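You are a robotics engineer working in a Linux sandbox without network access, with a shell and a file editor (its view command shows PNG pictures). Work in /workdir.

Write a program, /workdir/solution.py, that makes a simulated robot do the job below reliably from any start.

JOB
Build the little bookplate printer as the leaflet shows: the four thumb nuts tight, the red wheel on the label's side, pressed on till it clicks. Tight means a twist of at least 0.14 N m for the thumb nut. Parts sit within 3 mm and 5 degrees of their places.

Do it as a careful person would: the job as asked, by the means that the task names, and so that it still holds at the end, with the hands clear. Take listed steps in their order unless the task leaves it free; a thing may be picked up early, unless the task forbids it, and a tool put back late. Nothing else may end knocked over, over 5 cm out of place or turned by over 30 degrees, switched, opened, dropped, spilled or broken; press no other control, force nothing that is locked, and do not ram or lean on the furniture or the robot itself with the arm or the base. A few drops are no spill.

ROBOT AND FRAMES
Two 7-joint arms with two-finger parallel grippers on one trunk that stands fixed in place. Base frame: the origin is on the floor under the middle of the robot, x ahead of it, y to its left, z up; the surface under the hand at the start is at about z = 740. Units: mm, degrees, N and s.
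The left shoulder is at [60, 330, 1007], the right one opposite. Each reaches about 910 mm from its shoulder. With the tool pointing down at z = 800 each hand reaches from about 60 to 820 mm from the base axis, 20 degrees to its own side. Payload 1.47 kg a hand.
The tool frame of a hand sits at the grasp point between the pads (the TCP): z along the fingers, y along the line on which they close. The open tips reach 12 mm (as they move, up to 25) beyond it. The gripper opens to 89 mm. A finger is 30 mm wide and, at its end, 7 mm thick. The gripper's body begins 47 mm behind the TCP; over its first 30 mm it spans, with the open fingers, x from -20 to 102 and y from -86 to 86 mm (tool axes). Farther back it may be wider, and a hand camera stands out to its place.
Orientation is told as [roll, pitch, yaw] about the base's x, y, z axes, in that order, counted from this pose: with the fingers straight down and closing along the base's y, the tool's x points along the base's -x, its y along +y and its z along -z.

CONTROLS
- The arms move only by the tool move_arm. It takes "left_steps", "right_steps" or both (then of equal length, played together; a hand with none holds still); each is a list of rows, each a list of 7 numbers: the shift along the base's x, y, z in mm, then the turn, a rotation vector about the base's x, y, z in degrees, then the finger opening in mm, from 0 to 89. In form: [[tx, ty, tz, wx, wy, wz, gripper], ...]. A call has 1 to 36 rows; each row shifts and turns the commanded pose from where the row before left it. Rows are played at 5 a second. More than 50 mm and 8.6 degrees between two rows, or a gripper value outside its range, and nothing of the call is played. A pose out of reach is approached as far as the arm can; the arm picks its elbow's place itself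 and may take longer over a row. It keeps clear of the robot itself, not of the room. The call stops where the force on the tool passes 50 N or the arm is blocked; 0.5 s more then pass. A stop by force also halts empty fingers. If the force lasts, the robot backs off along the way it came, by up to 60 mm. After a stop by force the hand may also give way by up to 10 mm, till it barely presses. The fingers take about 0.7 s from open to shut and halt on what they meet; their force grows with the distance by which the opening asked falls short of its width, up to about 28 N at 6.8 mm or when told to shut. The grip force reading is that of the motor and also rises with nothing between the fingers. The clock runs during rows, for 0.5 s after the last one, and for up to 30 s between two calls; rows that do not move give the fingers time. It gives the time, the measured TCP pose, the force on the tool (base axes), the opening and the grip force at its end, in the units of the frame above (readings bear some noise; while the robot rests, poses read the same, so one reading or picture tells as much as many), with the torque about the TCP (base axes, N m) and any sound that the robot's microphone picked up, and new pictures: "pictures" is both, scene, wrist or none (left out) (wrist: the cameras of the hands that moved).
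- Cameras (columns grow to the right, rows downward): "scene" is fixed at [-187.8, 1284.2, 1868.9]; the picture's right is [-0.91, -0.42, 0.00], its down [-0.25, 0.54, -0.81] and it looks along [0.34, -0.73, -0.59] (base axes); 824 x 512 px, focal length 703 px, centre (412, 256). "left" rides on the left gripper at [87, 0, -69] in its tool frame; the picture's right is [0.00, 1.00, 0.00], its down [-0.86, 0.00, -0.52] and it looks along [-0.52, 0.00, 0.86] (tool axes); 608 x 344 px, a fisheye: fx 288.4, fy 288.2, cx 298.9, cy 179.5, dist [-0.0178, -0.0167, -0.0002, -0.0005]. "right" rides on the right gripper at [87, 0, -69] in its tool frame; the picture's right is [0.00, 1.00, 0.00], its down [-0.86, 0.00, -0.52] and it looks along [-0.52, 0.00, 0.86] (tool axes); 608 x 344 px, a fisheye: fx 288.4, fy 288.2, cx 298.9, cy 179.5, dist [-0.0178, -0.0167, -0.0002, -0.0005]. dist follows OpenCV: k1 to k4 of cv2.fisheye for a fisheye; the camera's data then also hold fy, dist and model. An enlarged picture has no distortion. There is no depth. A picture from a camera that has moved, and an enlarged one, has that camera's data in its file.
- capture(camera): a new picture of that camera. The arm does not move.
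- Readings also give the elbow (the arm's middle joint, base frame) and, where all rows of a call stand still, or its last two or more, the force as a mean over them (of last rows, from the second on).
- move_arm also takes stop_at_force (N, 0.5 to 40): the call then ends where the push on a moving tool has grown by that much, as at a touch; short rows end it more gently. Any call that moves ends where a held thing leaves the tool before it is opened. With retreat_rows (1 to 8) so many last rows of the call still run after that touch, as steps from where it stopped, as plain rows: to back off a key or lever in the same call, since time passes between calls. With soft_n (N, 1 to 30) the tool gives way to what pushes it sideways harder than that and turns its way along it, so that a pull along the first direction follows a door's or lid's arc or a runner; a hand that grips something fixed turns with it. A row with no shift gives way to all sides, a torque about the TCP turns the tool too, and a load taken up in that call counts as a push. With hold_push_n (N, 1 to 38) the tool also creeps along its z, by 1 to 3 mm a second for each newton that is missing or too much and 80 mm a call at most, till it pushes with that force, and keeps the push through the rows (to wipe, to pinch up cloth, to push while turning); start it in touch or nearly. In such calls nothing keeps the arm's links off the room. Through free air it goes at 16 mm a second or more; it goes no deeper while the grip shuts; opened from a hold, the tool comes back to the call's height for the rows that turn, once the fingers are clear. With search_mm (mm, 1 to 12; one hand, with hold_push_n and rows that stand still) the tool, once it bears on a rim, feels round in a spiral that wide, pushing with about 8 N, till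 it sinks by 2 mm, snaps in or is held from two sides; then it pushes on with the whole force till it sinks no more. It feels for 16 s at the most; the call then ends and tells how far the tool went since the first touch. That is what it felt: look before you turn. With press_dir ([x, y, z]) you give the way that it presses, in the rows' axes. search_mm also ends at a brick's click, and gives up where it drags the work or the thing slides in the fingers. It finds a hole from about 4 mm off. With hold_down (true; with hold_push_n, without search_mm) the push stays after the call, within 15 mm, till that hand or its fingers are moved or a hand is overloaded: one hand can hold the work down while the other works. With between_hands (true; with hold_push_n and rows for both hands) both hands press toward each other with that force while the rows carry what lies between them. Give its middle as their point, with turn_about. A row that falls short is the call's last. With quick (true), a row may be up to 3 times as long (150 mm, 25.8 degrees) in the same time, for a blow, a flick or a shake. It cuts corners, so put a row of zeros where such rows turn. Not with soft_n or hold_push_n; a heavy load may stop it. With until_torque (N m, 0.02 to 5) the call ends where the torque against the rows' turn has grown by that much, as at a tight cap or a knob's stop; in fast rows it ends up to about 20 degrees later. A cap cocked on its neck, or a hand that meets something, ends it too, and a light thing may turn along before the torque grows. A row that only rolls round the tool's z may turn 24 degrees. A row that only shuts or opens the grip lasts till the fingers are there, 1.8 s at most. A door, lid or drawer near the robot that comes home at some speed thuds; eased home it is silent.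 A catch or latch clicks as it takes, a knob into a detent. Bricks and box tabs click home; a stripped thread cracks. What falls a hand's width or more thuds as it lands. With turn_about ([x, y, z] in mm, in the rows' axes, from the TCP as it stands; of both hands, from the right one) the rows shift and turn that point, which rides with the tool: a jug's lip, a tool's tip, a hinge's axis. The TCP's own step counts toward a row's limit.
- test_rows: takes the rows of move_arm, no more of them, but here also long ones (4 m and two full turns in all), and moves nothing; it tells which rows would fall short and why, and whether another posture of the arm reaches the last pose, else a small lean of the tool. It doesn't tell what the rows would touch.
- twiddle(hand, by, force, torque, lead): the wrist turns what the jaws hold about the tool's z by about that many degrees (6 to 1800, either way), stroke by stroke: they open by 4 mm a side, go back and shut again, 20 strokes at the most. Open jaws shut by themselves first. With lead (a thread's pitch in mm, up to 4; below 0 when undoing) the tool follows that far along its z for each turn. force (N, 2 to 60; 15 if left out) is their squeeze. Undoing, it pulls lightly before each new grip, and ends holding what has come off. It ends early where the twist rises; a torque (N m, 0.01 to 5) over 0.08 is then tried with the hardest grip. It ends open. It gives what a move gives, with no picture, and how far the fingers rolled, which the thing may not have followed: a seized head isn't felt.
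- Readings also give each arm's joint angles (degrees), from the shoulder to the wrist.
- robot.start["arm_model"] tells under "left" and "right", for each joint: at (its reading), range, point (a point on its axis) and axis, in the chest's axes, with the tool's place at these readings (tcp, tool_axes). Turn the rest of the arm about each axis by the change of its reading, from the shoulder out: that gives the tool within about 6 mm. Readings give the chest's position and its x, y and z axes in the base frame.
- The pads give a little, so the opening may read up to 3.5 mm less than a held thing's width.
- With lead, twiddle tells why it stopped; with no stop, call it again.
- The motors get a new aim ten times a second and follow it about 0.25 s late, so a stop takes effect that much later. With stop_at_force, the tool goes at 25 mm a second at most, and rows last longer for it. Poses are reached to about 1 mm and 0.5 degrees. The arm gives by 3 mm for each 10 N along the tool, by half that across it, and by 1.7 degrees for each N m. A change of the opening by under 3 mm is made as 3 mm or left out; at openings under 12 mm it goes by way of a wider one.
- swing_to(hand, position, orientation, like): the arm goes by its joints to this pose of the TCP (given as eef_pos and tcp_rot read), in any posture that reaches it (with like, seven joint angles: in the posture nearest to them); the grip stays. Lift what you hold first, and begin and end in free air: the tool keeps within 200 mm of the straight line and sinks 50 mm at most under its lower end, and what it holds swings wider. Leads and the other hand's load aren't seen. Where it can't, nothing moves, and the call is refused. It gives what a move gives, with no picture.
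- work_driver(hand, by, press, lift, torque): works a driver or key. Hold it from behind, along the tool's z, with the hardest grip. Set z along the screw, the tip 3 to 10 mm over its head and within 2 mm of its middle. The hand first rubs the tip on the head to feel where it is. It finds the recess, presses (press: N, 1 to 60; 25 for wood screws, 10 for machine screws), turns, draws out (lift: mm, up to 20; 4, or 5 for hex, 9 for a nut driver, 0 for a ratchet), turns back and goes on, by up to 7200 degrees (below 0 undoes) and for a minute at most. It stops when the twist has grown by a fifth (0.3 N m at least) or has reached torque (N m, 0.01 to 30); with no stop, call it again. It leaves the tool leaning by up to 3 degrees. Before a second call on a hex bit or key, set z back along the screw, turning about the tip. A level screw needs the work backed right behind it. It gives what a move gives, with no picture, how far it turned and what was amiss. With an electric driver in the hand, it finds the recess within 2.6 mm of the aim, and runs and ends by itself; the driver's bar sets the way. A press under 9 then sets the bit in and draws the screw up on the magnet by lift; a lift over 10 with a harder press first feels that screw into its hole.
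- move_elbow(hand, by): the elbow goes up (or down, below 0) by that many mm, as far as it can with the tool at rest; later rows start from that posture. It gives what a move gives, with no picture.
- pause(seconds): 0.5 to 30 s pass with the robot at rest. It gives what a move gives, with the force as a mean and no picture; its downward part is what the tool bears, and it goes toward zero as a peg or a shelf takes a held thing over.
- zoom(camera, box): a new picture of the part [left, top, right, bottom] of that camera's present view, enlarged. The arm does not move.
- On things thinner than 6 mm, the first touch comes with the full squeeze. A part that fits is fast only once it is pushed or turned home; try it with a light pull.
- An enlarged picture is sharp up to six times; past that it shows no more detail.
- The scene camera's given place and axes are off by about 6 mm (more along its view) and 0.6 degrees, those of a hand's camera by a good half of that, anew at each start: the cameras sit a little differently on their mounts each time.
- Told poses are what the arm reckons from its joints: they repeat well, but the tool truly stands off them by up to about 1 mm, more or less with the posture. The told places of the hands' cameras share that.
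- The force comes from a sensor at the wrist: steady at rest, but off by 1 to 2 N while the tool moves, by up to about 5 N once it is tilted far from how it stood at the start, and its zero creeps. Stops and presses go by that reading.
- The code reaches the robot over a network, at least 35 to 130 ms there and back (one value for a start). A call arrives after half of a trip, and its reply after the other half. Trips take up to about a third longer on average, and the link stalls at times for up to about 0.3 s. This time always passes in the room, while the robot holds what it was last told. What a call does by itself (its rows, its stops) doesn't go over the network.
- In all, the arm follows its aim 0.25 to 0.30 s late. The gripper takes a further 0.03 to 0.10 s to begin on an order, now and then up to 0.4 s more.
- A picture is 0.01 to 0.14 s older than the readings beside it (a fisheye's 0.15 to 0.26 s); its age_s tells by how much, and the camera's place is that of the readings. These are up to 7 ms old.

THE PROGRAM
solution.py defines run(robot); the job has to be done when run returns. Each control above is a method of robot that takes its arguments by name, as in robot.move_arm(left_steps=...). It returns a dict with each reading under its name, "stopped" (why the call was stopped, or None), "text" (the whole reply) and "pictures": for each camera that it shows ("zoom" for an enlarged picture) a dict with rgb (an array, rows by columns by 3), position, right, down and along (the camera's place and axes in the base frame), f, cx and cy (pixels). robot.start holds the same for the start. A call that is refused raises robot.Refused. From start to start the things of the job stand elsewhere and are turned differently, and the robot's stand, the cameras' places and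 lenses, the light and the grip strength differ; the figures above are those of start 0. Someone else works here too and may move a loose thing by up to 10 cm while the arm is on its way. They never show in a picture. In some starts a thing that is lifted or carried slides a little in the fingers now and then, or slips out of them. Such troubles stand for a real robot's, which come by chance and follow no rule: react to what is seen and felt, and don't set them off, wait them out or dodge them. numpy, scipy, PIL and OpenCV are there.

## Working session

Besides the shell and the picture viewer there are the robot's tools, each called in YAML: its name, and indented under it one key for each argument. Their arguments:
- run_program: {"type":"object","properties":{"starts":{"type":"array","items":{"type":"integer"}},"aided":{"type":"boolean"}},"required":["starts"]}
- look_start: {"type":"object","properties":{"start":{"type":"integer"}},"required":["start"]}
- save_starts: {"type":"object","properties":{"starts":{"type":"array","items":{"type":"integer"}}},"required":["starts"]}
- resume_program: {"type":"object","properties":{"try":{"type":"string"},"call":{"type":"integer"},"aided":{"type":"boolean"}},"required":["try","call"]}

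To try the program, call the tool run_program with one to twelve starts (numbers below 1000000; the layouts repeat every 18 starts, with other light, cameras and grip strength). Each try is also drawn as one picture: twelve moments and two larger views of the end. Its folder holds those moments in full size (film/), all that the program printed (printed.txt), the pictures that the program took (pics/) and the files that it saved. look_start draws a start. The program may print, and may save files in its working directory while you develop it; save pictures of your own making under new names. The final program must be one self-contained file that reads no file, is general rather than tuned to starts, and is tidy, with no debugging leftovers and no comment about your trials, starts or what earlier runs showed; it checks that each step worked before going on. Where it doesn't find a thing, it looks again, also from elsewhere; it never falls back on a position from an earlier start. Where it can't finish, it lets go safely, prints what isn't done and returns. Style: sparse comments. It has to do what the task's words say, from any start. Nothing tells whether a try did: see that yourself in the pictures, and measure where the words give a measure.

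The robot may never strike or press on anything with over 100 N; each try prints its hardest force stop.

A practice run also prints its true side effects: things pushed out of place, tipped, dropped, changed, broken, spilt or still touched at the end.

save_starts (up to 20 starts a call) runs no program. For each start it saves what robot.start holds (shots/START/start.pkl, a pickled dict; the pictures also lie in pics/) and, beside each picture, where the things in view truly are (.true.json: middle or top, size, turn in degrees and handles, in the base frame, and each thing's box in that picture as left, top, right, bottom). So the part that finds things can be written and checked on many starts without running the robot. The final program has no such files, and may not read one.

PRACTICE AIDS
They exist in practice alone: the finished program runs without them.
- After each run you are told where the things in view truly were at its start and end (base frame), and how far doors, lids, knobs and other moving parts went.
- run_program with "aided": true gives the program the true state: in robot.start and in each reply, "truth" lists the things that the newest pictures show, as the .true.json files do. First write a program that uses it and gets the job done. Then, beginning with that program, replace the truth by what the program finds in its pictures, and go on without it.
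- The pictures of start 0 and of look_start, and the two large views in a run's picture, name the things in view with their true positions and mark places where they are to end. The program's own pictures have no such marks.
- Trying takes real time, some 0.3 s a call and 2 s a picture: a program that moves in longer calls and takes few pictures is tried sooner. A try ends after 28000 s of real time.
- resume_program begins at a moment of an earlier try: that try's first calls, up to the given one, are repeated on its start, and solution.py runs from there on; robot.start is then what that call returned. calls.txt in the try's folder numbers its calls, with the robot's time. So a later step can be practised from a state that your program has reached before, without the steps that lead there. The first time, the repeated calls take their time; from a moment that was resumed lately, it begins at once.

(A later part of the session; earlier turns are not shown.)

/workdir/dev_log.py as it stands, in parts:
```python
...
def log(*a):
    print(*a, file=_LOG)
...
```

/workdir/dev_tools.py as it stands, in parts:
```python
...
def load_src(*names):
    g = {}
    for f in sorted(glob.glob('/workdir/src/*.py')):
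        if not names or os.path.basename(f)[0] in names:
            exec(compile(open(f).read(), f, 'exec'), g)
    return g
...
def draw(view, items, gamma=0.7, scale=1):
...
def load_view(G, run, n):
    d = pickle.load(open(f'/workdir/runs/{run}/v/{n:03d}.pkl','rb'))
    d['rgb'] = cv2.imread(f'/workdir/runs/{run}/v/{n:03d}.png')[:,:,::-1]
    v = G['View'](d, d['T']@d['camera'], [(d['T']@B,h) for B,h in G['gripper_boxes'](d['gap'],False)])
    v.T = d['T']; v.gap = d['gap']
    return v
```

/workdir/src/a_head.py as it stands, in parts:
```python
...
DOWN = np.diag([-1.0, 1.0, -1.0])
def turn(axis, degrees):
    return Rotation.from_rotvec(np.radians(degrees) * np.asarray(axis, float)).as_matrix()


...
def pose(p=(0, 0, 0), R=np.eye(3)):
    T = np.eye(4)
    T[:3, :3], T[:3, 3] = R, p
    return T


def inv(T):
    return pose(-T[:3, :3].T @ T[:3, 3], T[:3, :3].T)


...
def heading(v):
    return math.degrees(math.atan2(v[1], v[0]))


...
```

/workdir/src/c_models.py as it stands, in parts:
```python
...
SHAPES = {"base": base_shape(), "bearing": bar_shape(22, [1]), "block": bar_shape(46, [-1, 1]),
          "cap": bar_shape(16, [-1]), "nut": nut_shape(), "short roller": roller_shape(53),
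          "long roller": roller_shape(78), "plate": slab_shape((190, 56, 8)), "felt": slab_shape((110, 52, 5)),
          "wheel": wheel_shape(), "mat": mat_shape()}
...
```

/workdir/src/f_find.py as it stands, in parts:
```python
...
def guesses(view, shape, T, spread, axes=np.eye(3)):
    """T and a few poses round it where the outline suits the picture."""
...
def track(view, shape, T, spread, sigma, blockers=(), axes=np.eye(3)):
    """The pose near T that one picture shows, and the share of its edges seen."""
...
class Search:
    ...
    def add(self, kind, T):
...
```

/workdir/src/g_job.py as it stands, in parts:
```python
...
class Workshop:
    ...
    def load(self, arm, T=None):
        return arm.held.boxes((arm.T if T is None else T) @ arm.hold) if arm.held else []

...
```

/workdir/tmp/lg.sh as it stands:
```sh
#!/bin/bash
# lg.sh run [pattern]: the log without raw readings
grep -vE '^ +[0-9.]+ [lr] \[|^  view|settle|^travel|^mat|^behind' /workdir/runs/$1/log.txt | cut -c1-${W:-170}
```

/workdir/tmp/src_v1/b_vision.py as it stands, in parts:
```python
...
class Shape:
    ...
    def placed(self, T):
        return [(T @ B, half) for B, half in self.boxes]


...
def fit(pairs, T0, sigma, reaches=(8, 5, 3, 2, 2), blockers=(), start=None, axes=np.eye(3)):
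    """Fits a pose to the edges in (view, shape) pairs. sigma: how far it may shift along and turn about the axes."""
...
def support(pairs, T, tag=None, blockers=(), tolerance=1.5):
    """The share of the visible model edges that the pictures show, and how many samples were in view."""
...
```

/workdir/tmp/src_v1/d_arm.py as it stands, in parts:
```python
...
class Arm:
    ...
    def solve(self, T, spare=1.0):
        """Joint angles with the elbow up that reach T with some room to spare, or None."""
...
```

```bash
cd /workdir && W=220 tmp/lg.sh 021_start15 | tail -n 40; grep -n "draw" runs/021_start9/log.txt; cat tmp/mock.py | head -80
```

```text
find long roller [ 699.83 -224.54  767.  ] merit 1.44 filled 0.63 share 0.65 True 2500
find short roller [ 700.07 -300.71  765.  ] merit 1.67 filled 0.77 share 0.69 True 2500
find wheel [ 662.44 -398.79  769.5 ] merit 1.50 filled 0.44 share 0.92 True 1716
find block [669.14 126.92 772.  ] merit 1.61 filled 0.58 share 0.88 True 2300
find block [711.01 236.06 772.  ] merit 1.80 filled 0.73 share 0.78 True 1240
find bearing [733.93 127.23 760.  ] merit 1.83 filled 0.75 share 0.89 True 2500
find bearing [620.13 180.23 760.  ] merit 1.76 filled 0.70 share 0.88 True 2500
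find cap [528.05 260.48 757.  ] merit 1.83 filled 0.65 share 0.96 True 2500
find cap [627.06 347.16 757.  ] merit 1.76 filled 0.66 share 0.97 True 2500
find nut [576.16 338.18 757.5 ] merit 1.78 filled 0.72 share 0.98 True 2500
find nut [621.24 106.49 757.5 ] merit 1.68 filled 0.79 share 0.81 True 2164
find nut [524.31 354.23 757.5 ] merit 1.71 filled 0.62 share 0.98 True 1777
find nut [693.94 346.18 757.5 ] merit 1.77 filled 0.75 share 0.94 True 1403
draw [  7.45 -19.43   1.69  19.72]
base [646.74 -74.72 748.93] [  -0.      0.04 -106.64] 0.84 tops (0.9772727272727273, 44)
base [647.41 -74.89 748.91] [  -0.05    0.01 -106.9 ] 0.88 tops (1.0, 31)
draw [  6.76 -20.82   0.82  18.93]
base [647.52 -74.82 748.76] [   0.03    0.03 -106.92] 0.93 tops (0.9166666666666666, 48)
base [632.05 -74.57 748.99] [   0.01    0.01 -101.06] 0.29 tops (0.10871882053713004, 48)
TROUBLE the base is not where it was
find base [641.7  -74.75 749.  ] merit 1.48 filled 0.43 share 0.75 True 1685
find plate [ 544.71 -319.83  761.  ] merit 1.62 filled 0.53 share 0.87 True 2500
find felt [537.65 -59.04 759.5 ] merit 1.60 filled 0.53 share 0.82 True 2500
find long roller [ 699.49 -224.77  767.  ] merit 1.53 filled 0.72 share 0.65 True 2500
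find short roller [ 699.38 -299.51  767.  ] merit 1.58 filled 0.65 share 0.69 True 2500
find wheel [ 662.33 -398.78  769.5 ] merit 1.52 filled 0.49 share 0.91 True 1732
find block [710.49 235.69 772.  ] merit 1.64 filled 0.68 share 0.94 True 2311
find block [668.49 125.36 772.  ] merit 1.79 filled 0.71 share 0.90 True 1079
find bearing [619.77 180.12 760.  ] merit 1.81 filled 0.72 share 0.89 True 2500
find bearing [732.96 126.35 760.  ] merit 1.79 filled 0.77 share 0.85 True 2500
find cap [528.37 260.24 757.  ] merit 1.78 filled 0.66 share 0.96 True 2500
find cap [627.29 346.98 757.  ] merit 1.82 filled 0.70 share 0.96 True 2500
find nut [576.27 337.94 757.5 ] merit 1.45 filled 0.61 share 0.98 True 2416
find nut [693.86 345.58 757.5 ] merit 1.79 filled 0.72 share 0.96 True 2032
find nut [524.41 353.63 757.5 ] merit 1.73 filled 0.62 share 0.88 True 1629
find nut [620.86 105.92 757.5 ] merit 1.72 filled 0.72 share 0.71 True 1258
draw [  5.74 -17.3   -1.52  26.56]
base [642.01 -75.83 748.81] [  -0.02    0.02 -108.88] 0.88 tops (1.0, 46)
base [645.4  -76.19 749.11] [   0.     -0.01 -100.97] 0.47 tops (0.21644443107975853, 36)
TROUBLE the base is not where it was
125:draw [-0.79 43.64 -0.82 46.34]
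141:draw [-1.24 39.52 -1.24 38.82]
157:draw [-1.29 31.88 -1.3  32.65]
173:draw [-2.2  28.21 -2.21 30.23]
189:draw [-2.25 23.99 -2.3  27.59]
205:draw [-2.57 22.57 -2.64 26.72]
221:draw [-3.02 20.02 -3.12 25.05]
"""Kinematic dry run of the whole job: planning, travel and clearances only."""
import sys,time; sys.path[:0]=['/workdir','/workdir/tmp']
from col import *
import pickle,os,traceback
np.set_printoptions(precision=1,suppress=True,linewidth=170)
V='-v' in sys.argv
def lg(*a):
    if a[0]=='aside':
        JOB[0].asides=getattr(JOB[0],'asides',[])+[JOB[0].now]
        if JOB[0].asides.count(JOB[0].now)>3: raise Trouble('loop')
    if V or a[0] in ('aside','TROUBLE') : print('   ',*a,flush=True)
G['log']=lg; G['save_state']=lambda *a:None
class R:
    class Refused(Exception): pass
clock=[0]; JOB=[None]; warned={}
def warn(key,txt):
    if key not in warned: warned[key]=1; print('  !!',txt,flush=True)
def play(self,rows,**o):
    job=JOB[0]
    for row in rows:
        assert np.linalg.norm(row[:3])<=50.01 and np.linalg.norm(row[3:6])<=8.6 and 0<=row[6]<=89,row
        self.T=pose(self.T[:3,3]+row[:3],turn(np.array(row[3:6],float),1)@self.T[:3,:3]); self.opening=row[6]
        self.gap=max(row[6],self.stopw) if self.stopw else row[6]
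        clock[0]+=max(0.2,np.linalg.norm(row[:3])/25 if 'stop_at_force' in o else 0)
        q=self.solve(self.T,0)
        if q is None: warn((job.now,'reach'),f'{job.now}: unreachable {self.name} {self.at} yaw {split_yaw(self.T[:3,:3])[0]:.0f} tilt {angle(self.T[:3,2],-Z):.0f} in {sys._getframe(2).f_code.co_name}')
        else: self.joints=q
        if job.bench and any(row[:6]):
            room=job.room(job.target); c=clearance(self.boxes(),room)
            if c<0 and sys._getframe(2).f_code.co_name not in('pull_support',): warn((job.now,'hit'),f'{job.now}: hand hit {c:.1f} {self.name} {self.at} in {sys._getframe(2).f_code.co_name}')
            if self.held and sys._getframe(2).f_code.co_name=='travel':
                c=clearance(job.load(self),room)
                if c<1: warn((job.now,'load'),f'{job.now}: load hit {c:.1f} {self.name} {self.at}')
            other=job.arms[1-job.arms.index(self)]
            if clearance(self.boxes(),other.boxes())<25: warn((job.now,'arms'),f'{job.now}: arms near {self.at} {other.at}')
    clock[0]+=0.6
    return False
def grip(self,gap):
    job=JOB[0]
    self.stopw=gap+8 if gap<self.gap-5 else 0
    play(self,[[0]*6+[gap]]*2)
def swing(self,T): self.T=T; self.joints=self.solve(T); clock[0]+=4; print('    swing')
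Arm.play=play; Arm.grip=grip; Arm.swing=swing; Arm.stopw=0
class Mock(Job):
    target=None; now='start'
    def look_at(self,arm,thing): self.target=thing; clock[0]+=1
    def look_in_hand(self,arm): clock[0]+=1
    def look_at_base(self,arm,spread=4):
        clock[0]+=1
        uv=arm.pixels(corners(SHAPES['base'].placed(self.base)[:1])); ins=((uv>0)&(uv<[608,344])).all(1).mean()
        if ins<.5: warn((self.now,'basevis'),f'{self.now}: base corners in view {ins}')
    def check(self,arm,kind,place):
        self.look_at_base(arm)
        uv=arm.pixels(corners(SHAPES[kind].placed(self.base@place))); ins=((uv>0)&(uv<[608,344])).all(1).mean()
        if ins<.4: warn((self.now,'partvis'),f'{self.now}: part in view {ins}')
    def survey(self,views=None,needed=None): raise SystemExit
    def screw(self,arm,tool): arm.go(tool(0),pace=4); arm.held=None; clock[0]+=120; return True
    def press_on(self,arm,tool): arm.go(tool(0),pace=4); return True
    def lay_down(self,arm,goal,gap):
        self.travel(arm, shifted(goal, 25 * Z) @ inv(arm.hold)); arm.go(goal@inv(arm.hold)); self.let_go(arm,gap)
    def find_label(self):
        near = self.base @ pose(R=turn(Z, 0 if self.base[0, 1] > 0 else 180))
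        arm = self.gaze(apply(near, (0, -45, 7)), [heading(near[:3, 1]) + a for a in (0,20,-20,40,-40)], 45, 290)
        if not arm: print('  !! no gaze')
        self.base=self.base@pose(R=turn(Z,0 if self.base[:3,1]@self.true[:3,1]>0 else 180))
    def step(self,kind,places):
        self.now=kind+str([k for k,_ in self.built].count(kind)); t=time.time(); r=super().step(kind,places); self.times.append((self.now,round(time.time()-t,1))); return r
    def begin(self):
        for arm in self.arms: arm.go(hand_pose((400, 250 * arm.side, 1090), 0), gap=89, settle=1)
        S=self.S; th,o=truth(S); self.true=[T for k,T,_ in th if k=='base'][0]
        self.bench=Bench.__new__(Bench)
        if os.path.exists(f'tmp/found{S}.pkl'):
            d=pickle.load(open(f'tmp/found{S}.pkl','rb')); self.bench.__dict__.update(d['bench']); self.base=d['base']; self.loose=[Thing(*t) for t in d['loose']]
        else:
            d=pickle.load(open(f'tmp/found0.pkl','rb'))['bench']; sh=np.append(o-truth(0)[1],0)
            for k in ('table','solid','behind'): d[k]=[(shifted(B,sh),h) for B,h in d[k]]
            d['mat']=shifted(d['mat'],sh); self.bench.__dict__.update(d); self.base=self.true
            for k,T,_ in th:
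                if k!='base' and not any(t.kind==k and np.linalg.norm((t.T-T)[:2,3])<15 for t in self.loose): self.loose.append(Thing(k,T))
        Arm.view=lambda *a:None; self.tiles()
```

```bash
cd /workdir && sed -n 125,160p runs/021_start9/log.txt | cut -c1-190; n=$(grep -n "draw" runs/021_start15/log.txt | sed -n 2p | cut -d: -f1);  sed -n "$n,$((n+16))p" runs/021_start15/log.txt | cut -c1-190
```

```text
draw [-0.79 43.64 -0.82 46.34]
travel right [ 330. -480. 1060.] cost 0 top 1060
    105.2 r [ 329.5 -480.4 1059.6] yaw 269.9 [-0.   0.2] F [-0.1  0.   0.4] M [ 0.   -0.01  0.01] gap 29.6 q [ 24 -45 -36 130 -24  89 -92] 
travel left [ 488.94 -103.51  873.83] cost 0 top 1060
    110.6 l [ 490.2 -103.5  873.9] yaw 88.8 [-0.   0.1] F [-0.1 -0.3  0.3] M [ 0.05 -0.01 -0.01] gap 81.9 q [ 35  33  13  88  -8  60 -41] 
  view 16 left [ 490.2 -103.5  873.9] 81.9
base [490.14 -35.34 749.35] [ 0.06 -0.03 89.04] 0.95 tops (0.9560513707498709, 24)
    112.2 l [ 488.7 -102.3  827.4] yaw 89.3 [ 0.2 -0. ] F [-0.1 -0.3  0.2] M [ 0.04 -0.01 -0.01] gap 81.9 q [ 35  36  12  91  -9  54 -40] 
    113.8 l [ 489.  -103.2  804.5] yaw 88.8 [-0.2  0.1] F [-0.1  0.   0. ] M [-0.01 -0.02  0.  ] gap 81.9 q [ 36  38  12  92 -10  51 -40] 
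    115.0 l [ 488.7 -103.2  804.5] yaw 88.8 [-0.2  0.1] F [-0.1  0.3  1.1] M [ 0.03  0.76 -0.22] gap 68.0 q [ 36  38  12  92 -10  51 -40] 
    116.4 l [ 482.8 -103.7  804.9] yaw 94.5 [-0.5  0.4] F [16.4 -6.4 -0.5] M [-0.02  0.14 -1.12] gap 68.8 q [ 37  37  11  94  -9  50 -34] 
    117.2 l [ 482.7 -103.7  804.9] yaw 94.6 [-0.5  0.3] F [10.2 -2.8 -0.1] M [ 0.04  0.03 -1.04] gap 68.8 q [ 37  37  11  94  -9  50 -34] 
    118.8 l [ 482.8 -103.8  804.9] yaw 94.7 [-0.5  0.3] F [-0.1 -0.4 -0.1] M [ 0.06 -0.01  0.  ] gap 81.6 q [ 37  37  11  94  -9  50 -34] 
    120.8 l [ 476.7 -103.3  885. ] yaw 96.2 [-0.1  0. ] F [-0.4 -0.6  0.1] M [ 0.09 -0.05  0.  ] gap 81.6 q [ 36  30  12  91  -7  60 -33] 
  view 17 left [ 476.7 -103.3  885. ] 81.6
base [484.31 -34.   749.11] [ 0.01  0.02 90.41] 0.53 tops (0.2819943105528687, 36)
draw [-1.24 39.52 -1.24 38.82]
travel left [ 330.  480. 1060.] cost 0 top 1060
    126.2 l [ 329.9  479.5 1059.6] yaw 90.5 [0.1 0. ] F [ 0.  -0.3  0.4] M [ 0.05  0.   -0.01] gap 81.6 q [   6  -38  -25  131  -15   84 -102] 
travel right [483.82  34.   873.83] cost 0 top 1060
    131.4 r [484.7  34.4 874.6] yaw -89.9 [-0.1 -0. ] F [ 0.1 -0.1  0.3] M [0.02 0.03 0.01] gap 81.9 q [ 50  23 -11 103   5  55 -53] 
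  view 18 right [484.7  34.4 874.6] 81.9
base [484.53 -34.1  749.55] [-0.05  0.04 88.38] 0.82 tops (0.9318181818181818, 44)
    133.1 r [486.8  34.4 827.8] yaw 268.7 [ 0.1 -0.4] F [-0.3  0.   0.3] M [ 0.01 -0.03  0.01] gap 81.9 q [ 50  27 -10 105   6  49 -52] 
    134.7 r [486.5  33.7 804.2] yaw 268.1 [0.3 0.1] F [0.1 0.1 0.4] M [0.   0.01 0.  ] gap 81.9 q [ 49  29 -10 106   6  45 -52] 
    135.9 r [486.6  33.4 803.9] yaw 268.2 [-0.   0.2] F [ 2.6 -1.1  1.4] M [0.05 0.7  0.16] gap 68.0 q [ 49  29  -9 106   7  45 -52] 
    137.3 r [477.6  35.5 804.2] yaw 262.8 [0.6 0.2] F [13.4  4.3  0.4] M [ 0.02 -0.08  0.98] gap 68.8 q [ 51  28 -10 108   7  44 -46] 
    138.1 r [477.6  35.6 804.2] yaw 262.7 [0.6 0.2] F [6.6 2.  0.3] M [-0.04 -0.17  0.9 ] gap 68.8 q [ 51  28 -10 108   7  44 -46] 
    139.7 r [477.6  35.6 804.2] yaw 262.7 [0.5 0.1] F [ 0.1 -0.1  0.3] M [0.02 0.02 0.  ] gap 81.6 q [ 51  28 -10 108   7  44 -46] 
    141.5 r [473.9  34.8 883.8] yaw 261.2 [0.1 0.3] F [-0.2  0.1  0.2] M [ 0.   -0.03  0.  ] gap 81.6 q [ 51  20 -11 105   5  55 -43] 
  view 19 right [473.9  34.8 883.8] 81.6
base [477.42 -34.34 749.24] [-0.07  0.03 89.79] 0.85 tops (1.0, 36)
draw [-1.29 31.88 -1.3  32.65]
travel right [ 330. -480. 1060.] cost 0 top 1060
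    146.7 r [ 329.  -480.7 1060.7] yaw 269.7 [-0.  -0.1] F [-0.1 -0.2  0.3] M [ 0.04 -0.01  0.  ] gap 81.6 q [ 26 -46 -37 130 -26  90 -91] 
travel left [ 477.17 -102.34  873.83] cost 0 top 1060
draw [ 18.52 -34.96  18.38 -28.82]
travel left [ 330.  480. 1060.] cost 0 top 1060
    159.6 l [ 330.4  479.  1059.8] yaw 89.9 [-0.1  0.1] F [-0.1  0.4  0.3] M [-0.06 -0.03 -0.01] gap 88.7 q [ -13  -34  -12  132   -6   82 -112] 
travel right [ 675.11 -129.12  873.83] cost 0 top 1060
    164.5 r [ 675.1 -129.6  874.3] yaw 267.6 [-0.3 -0.1] F [-0.3  0.1 -0.3] M [-0.01 -0.05  0.  ] gap 81.5 q [ 24  40  -9  75   6  65 -73] 
  view 26 right [ 675.1 -129.6  874.3] 81.5
base [678.65 -62.73 748.8 ] [ -0.     0.03 -92.47] 0.95 tops (0.7938683166479071, 48)
    166.4 r [ 675.5 -130.9  827.4] yaw 267.6 [0.1 0.1] F [ 0.1 -0.2 -0.1] M [0.02 0.01 0.  ] gap 81.5 q [ 24  43  -8  79   7  59 -73] 
    168.0 r [ 676.2 -130.7  804.6] yaw 267.6 [0.2 0.1] F [-0.1  0.3  0.1] M [-0.05 -0.02 -0.01] gap 81.5 q [ 25  45 -10  79   8  56 -74] 
    169.3 r [ 675.7 -130.4  804.6] yaw 267.6 [0.  0.1] F [-0.3  0.1  0.2] M [ 0.1   0.01 -0.09] gap 68.0 q [ 25  45 -10  79   8  56 -74] 
    170.8 r [ 668.1 -135.4  804.4] yaw -87.6 [ 0.3 -0.2] F [11.5 -1.5 -0.1] M [ 0.03 -0.52 -0.76] gap 68.8 q [ 25  43  -9  83   7  55 -79] 
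    171.7 r [ 667.6 -135.7  804.6] yaw -87.3 [ 0.1 -0.3] F [ 2.  -3.2 -0.2] M [-0.03 -0.68 -0.65] gap 68.8 q [ 25  43  -9  82   7  55 -79] 
    173.5 r [ 666.8 -138.4  804.3] yaw -85.1 [0.1 0.9] F [ 8.9 16.3 -0.4] M [ 0.05  0.71 -0.07] gap 68.8 q [ 23  42  -8  84   8  54 -82] 
    174.4 r [ 666.3 -139.5  804.5] yaw -85.0 [0.1 0.6] F [ 5.6 12.   0. ] M [0.04 0.75 0.1 ] gap 68.8 q [ 23  42  -8  84   7  54 -82] 
    176.1 r [ 666.3 -139.4  804.6] yaw -84.9 [-0.   0.6] F [-0.1  0.1 -0.3] M [-0.02 -0.01 -0.01] gap 81.5 q [ 23  42  -8  83   7  54 -82] 
    178.0 r [ 665.9 -150.3  884.6] yaw -85.4 [ 0.2 -0. ] F [-0.1  0.2 -0.3] M [-0.04 -0.02  0.  ] gap 81.5 q [ 23  36  -8  80   6  64 -81] 
  view 27 right [ 665.9 -150.3  884.6] 81.5
```

```bash
cd /workdir && cat > tmp/post.py <<'E'
import sys,re,pickle,glob; sys.path[:0]=['/workdir']
from dev_tools import *
G=load_src('a','b','c','d'); G['log']=print; globals().update(G)
class R: start=pickle.load(open('/workdir/shots/0/start.pkl','rb'))
arms={'l':Arm(R,'left'),'r':Arm(R,'right')}
rows=[]
for f in glob.glob('/workdir/runs/021_*/log.txt'):
    for line in open(f):
        m=re.match(r'\s+[\d.]+ ([lr]) \[(.*?)\] yaw (\S+) \[(.*?)\] F .* q \[(.*?)\]',line)
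        if not m: continue
        a=arms[m[1]]; p=np.array(m[2].split(),float); t=np.array(m[4].split()+[0],float); q=np.array(m[5].split(),float)
        if q[5]>32 and abs(q[4])<50: continue
        T=pose(p,turn(Z,float(m[3]))@turn(t,1)@DOWN); n=a.solve(T,0)
        rows.append((f[-18:-8],m[1],p,float(m[3]),t[:2],q,n))
np.set_printoptions(precision=0,suppress=True,linewidth=200)
seen=set()
for r in rows:
    k=(r[1],tuple((r[2]/40).round()),round(r[3]/20))
    if k in seen or r[5][5]<-20: continue
    seen.add(k); print(*r)
E
python3 tmp/post.py | head -60
```

```text
21_start16 r [ 532.  137. 1006.] -90.0 [-0. 12.] [-104.  -47.  118.   65.   51.   84.  -68.] [ 48.  33. -10.  68.  16.  72. -54.]
21_start16 r [ 631.   18. 1005.] -90.0 [-0. 12.] [-123.  -50.  120.   58.   53.   90.  -80.] [ 33.  37. -10.  61.  17.  78. -67.]
21_start16 l [614. 479. 818.] 136.2 [-0. 50.] [ -60.   34.   36.  116.   57.   35. -123.] [ -34.   28.    6.  115.   72.   47. -130.]
21_start16 l [639. 455. 788.] 136.0 [-1. 50.] [ -56.   40.   37.  113.   59.   29. -125.] [ -33.   34.   10.  111.   75.   42. -132.]
21_start16 l [652. 442. 773.] 136.0 [-1. 50.] [ -54.   44.   37.  111.   59.   26. -126.] [ -33.   38.   13.  109.   76.   39. -133.]
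21_start16 r [597. -59. 808.] 186.7 [25. 26.] [-83. -76. 105. 105.  53.  44.   3.] [ 59.  35. -26. 107. -36.  36.  60.]
21_start16 r [603. -63. 797.] 186.9 [25. 27.] [-85. -76. 106. 105.  54.  42.   3.] [ 58.  37. -27. 107. -36.  34.  60.]
21_start16 r [588. -54. 821.] 186.4 [25. 26.] [-81. -75. 103. 106.  52.  45.   4.] [ 59.  33. -26. 108. -36.  38.  60.]
21_start16 r [ 586.  138. 1006.] 269.8 [ 0. 12.] [-123.  -55.  128.   41.   51.   90.  -64.] [ 43.  47.  -9.  44.  16.  82. -54.]
21_start16 r [ 588.  138. 1006.] -89.8 [-0. 12.] [-124.  -57.  126.   38.   54.   92.  -64.] [ 42.  49.  -9.  42.  16.  83. -55.]
21_start15 l [ 669.   10. 1003.] 90.1 [ 0. 12.] [-136.  -54.  127.   45.   52.   93.  -79.] [ 28.  45.  -9.  47.  18.  83. -69.]
21_start15 l [ 584. -109. 1004.] 90.2 [-0. 12.] [-117.  -51.  123.   54.   52.   88.  -70.] [ 42.  40. -10.  57.  16.  77. -58.]
021_start9 l [442. 334. 788.] 99.8 [0. 0.] [  5.   4.  -5. 147.   1.  29. -82.] [ 12.   4. -13. 147.   2.  29. -82.]
021_start9 l [399. 369. 788.] 180.3 [0. 0.] [ -4.  -3.  -3. 155.   0.  28.  -7.] [  7.  -3. -14. 155.  -1.  27.  -6.]
021_start9 r [ 499. -250.  783.] 180.1 [-0.  1.] [ 28.  14. -17. 135.   8.  31.   5.] [ 22.  14. -11. 135.   5.  30.   7.]
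021_start9 r [ 500. -330.  780.] 180.4 [0. 0.] [  3.  14.  -3. 135.   1.  31.  -1.] [ 12.  14. -11. 135.   5.  31.  -4.]
021_start9 l [355. 136. 802.] 149.9 [0. 0.] [ 20.  -4.  13. 153.   2.  31.   1.] [ 47.  -4. -14. 153.  -1.  31.   4.]
021_start9 l [355. 135. 778.] 150.0 [-0.  0.] [ 20.   1.  13. 153.  -1.  26.   4.] [ 47.   1. -13. 153.   0.  26.   4.]
021_start9 l [355. 135. 805.] 150.0 [-0.  0.] [ 20.  -4.  13. 152.   2.  32.   2.] [ 47.  -4. -14. 152.  -2.  32.   5.]
021_start9 l [414. 257. 802.] 180.0 [ 0. -0.] [-12.  -2.  24. 151.   2.  31.  10.] [ 25.  -2. -13. 151.  -1.  31.  12.]
021_start9 l [414. 257. 778.] 180.0 [ 0. -0.] [-13.   3.  24. 151.  -2.  26.  13.] [ 25.   3. -13. 151.   2.  26.  10.]
021_start9 r [ 516. -400.  814.] 60.3 [ -0. -50.] [-21.  18.  -6. 131.  69.  57.  38.] [-25.  17.  -2. 131.  68.  56.  39.]
021_start9 r [ 498. -429.  819.] 59.8 [ -0. -49.] [-24.  16.  -9. 132.  66.  59.  38.] [-29.  16.  -3. 132.  65.  58.  39.]
021_start6 r [483. 244. 842.] 247.1 [ 0. 30.] [ 49.  39.   5.  94.  13.  18. -27.] [ 54.  39.  -1.  94.  22.  19. -33.]
021_start6 r [492. 264. 803.] 246.6 [ 0. 30.] [ 50.  47.   5.  87.  12.  17. -25.] [ 54.  47.  -0.  87.  21.  18. -31.]
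021_start6 r [518. 259. 829.] 90.4 [ -0. -42.] [ 56.  49. -12.  80.  68.  37.  88.] [40. 48. 12. 82. 48. 27. 96.]
021_start6 r [517. 257. 814.] 89.8 [  0. -40.] [ 57.  50. -13.  79.  66.  37.  91.] [ 41.  50.  11.  81.  44.  27. 100.]
021_start6 r [517. 229. 840.] 89.8 [  0. -40.] [ 56.  44. -13.  86.  66.  38.  89.] [39. 43. 10. 88. 47. 28. 97.]
021_start6 l [504. -89. 912.] 89.7 [0. 0.] [ -2.  54.  72.  82. -51.  81. -20.] [ 52.  31. -12.  85.   7.  65. -51.]
021_start6 l [503. -87. 889.] 89.2 [-0.  0.] [ -3.  55.  71.  85. -53.  78. -19.] [ 53.  31. -12.  88.   7.  61. -52.]
021_start6 l [504. -87. 809.] 89.7 [-1.  2.] [ -3.  59.  65.  91. -57.  66. -16.] [ 51.  36. -10.  94.   9.  49. -53.]
021_start6 l [612. 220. 837.] 182.9 [ 0. 20.] [  5.  18.   7. 124. -20.  20.  31.] [ 26.  19. -14. 124.  -3.  19.  19.]
021_start6 l [630. 220. 794.] 182.9 [ 0. 20.] [  7.  26.   4. 120. -22.  16.  33.] [ 24.  27. -13. 121.   0.  14.  17.]
021_start6 l [636. 221. 771.] 182.9 [ 0. 20.] [  8.  30.   2. 118. -23.  14.  34.] [ 23.  31. -12. 119.   2.  12.  16.]
021_start6 l [501. 278. 794.] 180.1 [ 0. 22.] [  7.   8.  -6. 150. -34.   0.  36.] [ 24.   8. -18. 152. -13.  -1.  19.]
021_start6 l [490. 278. 822.] 180.2 [-0. 22.] [  2.   1.   2. 154. -22.   4.  26.] [ 19.   1. -14. 154. -21.   5.  25.]
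021_start6 l [490. 279. 907.] 180.2 [ 0. 22.] [  6. -14.   1. 151.  -7.  22.  14.] [ 19. -14. -13. 150. -15.  22.  19.]
021_start6 l [441. 275. 800.] 70.6 [  0. -34.] [ 27.   7.  -4. 143. -51.  45. -45.] [ 42.   7. -19. 143. -49.  44. -47.]
021_start6 l [428. 250. 796.] 30.2 [ -0. -49.] [  30.    1.   -2.  157. -102.   40.  -28.] [  42.    1.  -14.  157. -101.   40.  -28.]
021_start6 l [427. 251. 772.] 30.1 [  0. -50.] [  31.    7.   -2.  156. -106.   43.  -21.] [  45.    7.  -16.  156. -106.   41.  -21.]
021_start6 l [397. 234. 802.] 30.1 [  0. -50.] [ 34.  -3.   2. 161. -94.  44. -29.] [ 48.  -3. -13. 161. -95.  45. -29.]
021_start6 r [ 446. -381.  780.] 90.4 [-0. -0.] [-60.  10.  51. 145. -16.  29.  94.] [  5.   6. -13. 146.   3.  28.  80.]
021_start6 r [546. -31. 827.] 269.8 [-0. -0.] [-19.  51.  65.  99. -51.  65. -28.] [ 41.  29. -11. 102.   7.  50. -63.]
021_start6 l [603. 302. 849.] 205.1 [-0. 15.] [ 17.  16. -13. 123.  -9.  29.  38.] [ 19.  16. -15. 123.  -7.  29.  37.]
021_start6 l [615. 306. 804.] 205.8 [ 0. 15.] [ 15.  23. -12. 121.  -7.  24.  37.] [ 18.  23. -14. 121.  -4.  23.  35.]
021_start6 l [422. 344. 802.] 180.2 [ 0. -0.] [-14.  -2.  12. 151.   1.  31.  -3.] [ 11.  -2. -13. 151.  -0.  31.  -2.]
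021_start6 l [421. 345. 778.] 180.2 [0. 0.] [-14.   2.  12. 152.  -1.  26.  -1.] [ 11.   2. -13. 152.   1.  26.  -3.]
021_start6 r [ 535. -449.  828.] 165.0 [-0. 45.] [  18.   12.  -30.  134.  170.    9. -164.] [ -0.  16. -15. 155.  -4. -36.   7.]
021_start6 r [ 566. -459.  798.] 165.1 [ 0. 45.] [  22.   23.  -33.  128.  162.   14. -150.] [-12.  26.  -2. 147.   0. -38.   1.]
021_start6 r [ 582. -464.  781.] 164.8 [-0. 45.] [  26.   29.  -36.  125.  156.   16. -139.] [-17.  30.   3. 143.   3. -38.  -2.]
021_start6 r [428. -90. 839.] -6.3 [ 17. -44.] [  33.   -1.    1.  149. -132.   19.  -12.] [  41.   -1.   -7.  149. -132.   19.  -12.]
021_start6 r [ 407. -101.  889.] -8.3 [ 17. -47.] [  32.  -15.    3.  156. -116.   19.  -27.] [  37.  -15.   -2.  156. -115.   20.  -29.]
021_start1 l [375.  50. 787.] 176.8 [ 0. -0.] [ -2.  13.  42. 138. -17.  32.  51.] [ 54.  10. -12. 139.   4.  31.  35.]
021_start1 l [460.  91. 808.] 179.9 [ 0. -0.] [-81. -41. 107. 125.  51.  54.  -5.] [ 42.  14. -12. 129.   5.  37.  27.]
021_start1 l [550. 280. 875.] 189.7 [ 0. 15.] [-90. -36.  94. 131.  51.  42. -18.] [ 21.   4. -14. 134.  -7.  28.  22.]
021_start1 l [562. 283. 829.] 190.2 [-0. 15.] [-101.  -38.  107.  129.   57.   36.  -22.] [ 20.  12. -14. 133.  -5.  21.  21.]
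021_start1 l [569. 283. 806.] 189.7 [-0. 15.] [-106.  -40.  113.  128.   61.   35.  -25.] [ 20.  16. -13. 132.  -2.  18.  19.]
021_start1 l [569. 283. 834.] 189.6 [-0. 15.] [-102.  -38.  107.  128.   56.   38.  -22.] [ 20.  12. -14. 132.  -4.  22.  20.]
021_start1 l [492. -53. 842.] 89.6 [ 0. 15.] [-99. -34. 131. 107.  51.  51. -85.] [ 44.  24.  -6. 110.  23.  39. -69.]
021_start1 r [ 395. -259.  804.] -89.5 [-0. -0.] [ 49.  -7. -38. 154.  -8.  32. -73.] [ 25.  -6. -14. 154.  -3.  31. -77.]Exception ignored on flushing sys.stdout:
BrokenPipeError: [Errno 32] Broken pipe
```

```bash
cd /workdir && grep -nE "check plate|in hand felt|check felt|  view (7[0-9]|8[0-6]) " runs/021_start16/log.txt | cut -c1-120; python3 - <<'E'
import cv2, numpy as np
ims=[cv2.imread(f'runs/021_start16/v/{n:03d}.png') for n in (83,86,87,93)]
ims=[cv2.resize(i,(640,int(640*i.shape[0]/i.shape[1]))) for i in ims]
h=max(i.shape[0] for i in ims)
ims=[np.pad(i,((0,h-i.shape[0]),(0,0),(0,0))) for i in ims]
cv2.imwrite('tmp/o.png',np.vstack([np.hstack(ims[:2]),np.hstack(ims[2:])]))
E
```

```text
509:  view 70 left [613.5 479.7 817.6] 88.3
518:  view 71 left [497.8 441.4 796.6] 84.0
527:  view 72 left [491.1 427.4 876.8] 29.6
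536:  view 73 left [591.2  89.1 930.8] 16.0
538:  view 74 left [591.2  89.1 930.8] 16.0
545:  view 75 left [592.4  89.7 915.4] 29.6
547:  view 76 left [592.4  89.7 915.4] 29.6
554:  view 77 left [ 495.7 -112.2  849.2] 69.6
563:  view 78 left [634.6 148.4 896.3] 56.0
565:  view 79 left [634.6 148.4 896.3] 56.0
572:  view 80 left [634.3 146.3 916.4] 69.6
574:  view 81 left [634.3 146.3 916.4] 69.6
575:check plate [0.37 0.36 0.01] [-0.   -0.   -0.08] 1.00
581:  view 82 left [487.9  29.8 846.5] 65.6
590:  view 83 left [634.9  29.7 893. ] 52.0
592:  view 84 left [634.9  29.7 893. ] 52.0
593:in hand felt [-0.13  0.2  -1.01] [ 0.41  0.45 -0.25] 0.87
599:  view 85 left [636.1  28.9 916.2] 65.9
601:  view 86 left [636.1  28.9 916.2] 65.9
602:check felt [2.09 0.7  0.01] [0.   0.   0.22] 0.64
```

View /workdir/tmp/o.png

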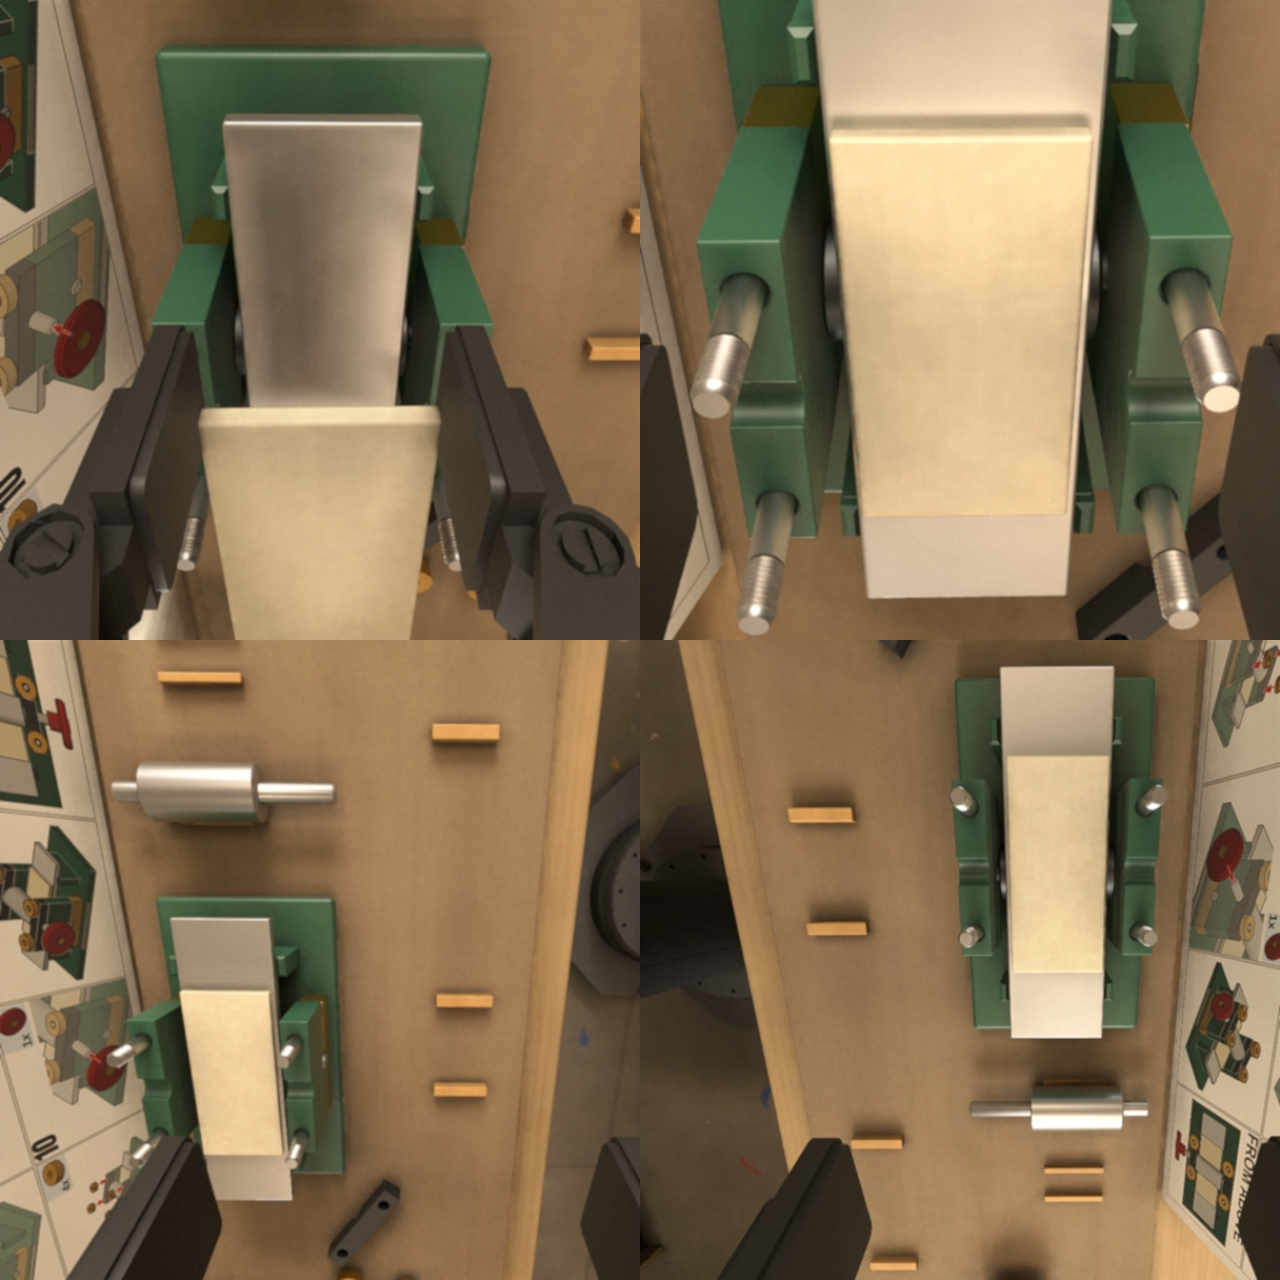

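```bash
cd /workdir && sed -n 599,602p runs/021_start16/log.txt; cat > tmp/t1.py <<'E'
import sys; sys.path[:0]=['/workdir']
from dev_tools import *
G=load_src(); G['log']=print; globals().update(G)
np.set_printoptions(precision=2,suppress=True)
d=pickle.load(open('runs/021_start16/state_plate1.pkl','rb'))
base=d['base']; built=d['built']
pr=[b for k,p in [('base',np.eye(4))]+built for b in SHAPES[k].placed(base@p)]
v0=load_view(G,'021_start16',85)
T,s=track(v0,SHAPES['base'],base,(4,4,0,0,0,1.3),(10,10,.3,.1,.1,5),pr[7:]); base=pose([*T[:2,3],749],turn(Z,heading(T[:3,0])))
v=load_view(G,'021_start16',86)
E=base@pose((0,0,62.5)); sh=SHAPES['felt']
ims=[]
for st in guesses(v,sh,E,(3,3,0,0,0,1.5)):
    U=fit([(v,sh)],E,(5,5,.1,.05,.05,4),(12,8,5,3,2,2),pr,st); print((inv(E)@st)[:3,3],(inv(E)@U)[:3,3],support([(v,sh)],U,blockers=pr))
    ims.append(draw(v,[(sh,U)]))
U=fit([(v,sh)],E,(5,5,.1,.05,.05,4),(3,2,2),pr); print((inv(E)@U)[:3,3],support([(v,sh)],U,blockers=pr))
print(v.rgb.shape)
cv2.imwrite('tmp/o.png',np.hstack([ims[0][:,150:-150],draw(v,[(sh,U)])[:,150:-150]]))
E
python3 tmp/t1.py
```

```text
  view 85 left [636.1  28.9 916.2] 65.9
base [634.87  89.92 749.01] [ -0.01   0.02 -90.16] 0.90 tops (0.9576008292761716, 44)
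  view 86 left [636.1  28.9 916.2] 65.9
check felt [2.09 0.7  0.01] [0.   0.   0.22] 0.64
[0. 0. 0.] [ 0.34 -0.82  0.  ] (0.46323749186663793, 145)
[2.58 0.88 0.  ] [2.09 0.7  0.01] (0.6408466030811442, 145)
[2.04 0.86 0.  ] [2.1  0.7  0.01] (0.6408269586234258, 145)
[2.53 0.38 0.  ] [2.09 0.7  0.01] (0.6408328566057929, 145)
[-0.22  0.39  0.01] (0.5894172505571924, 145)
(608, 608, 3)
```

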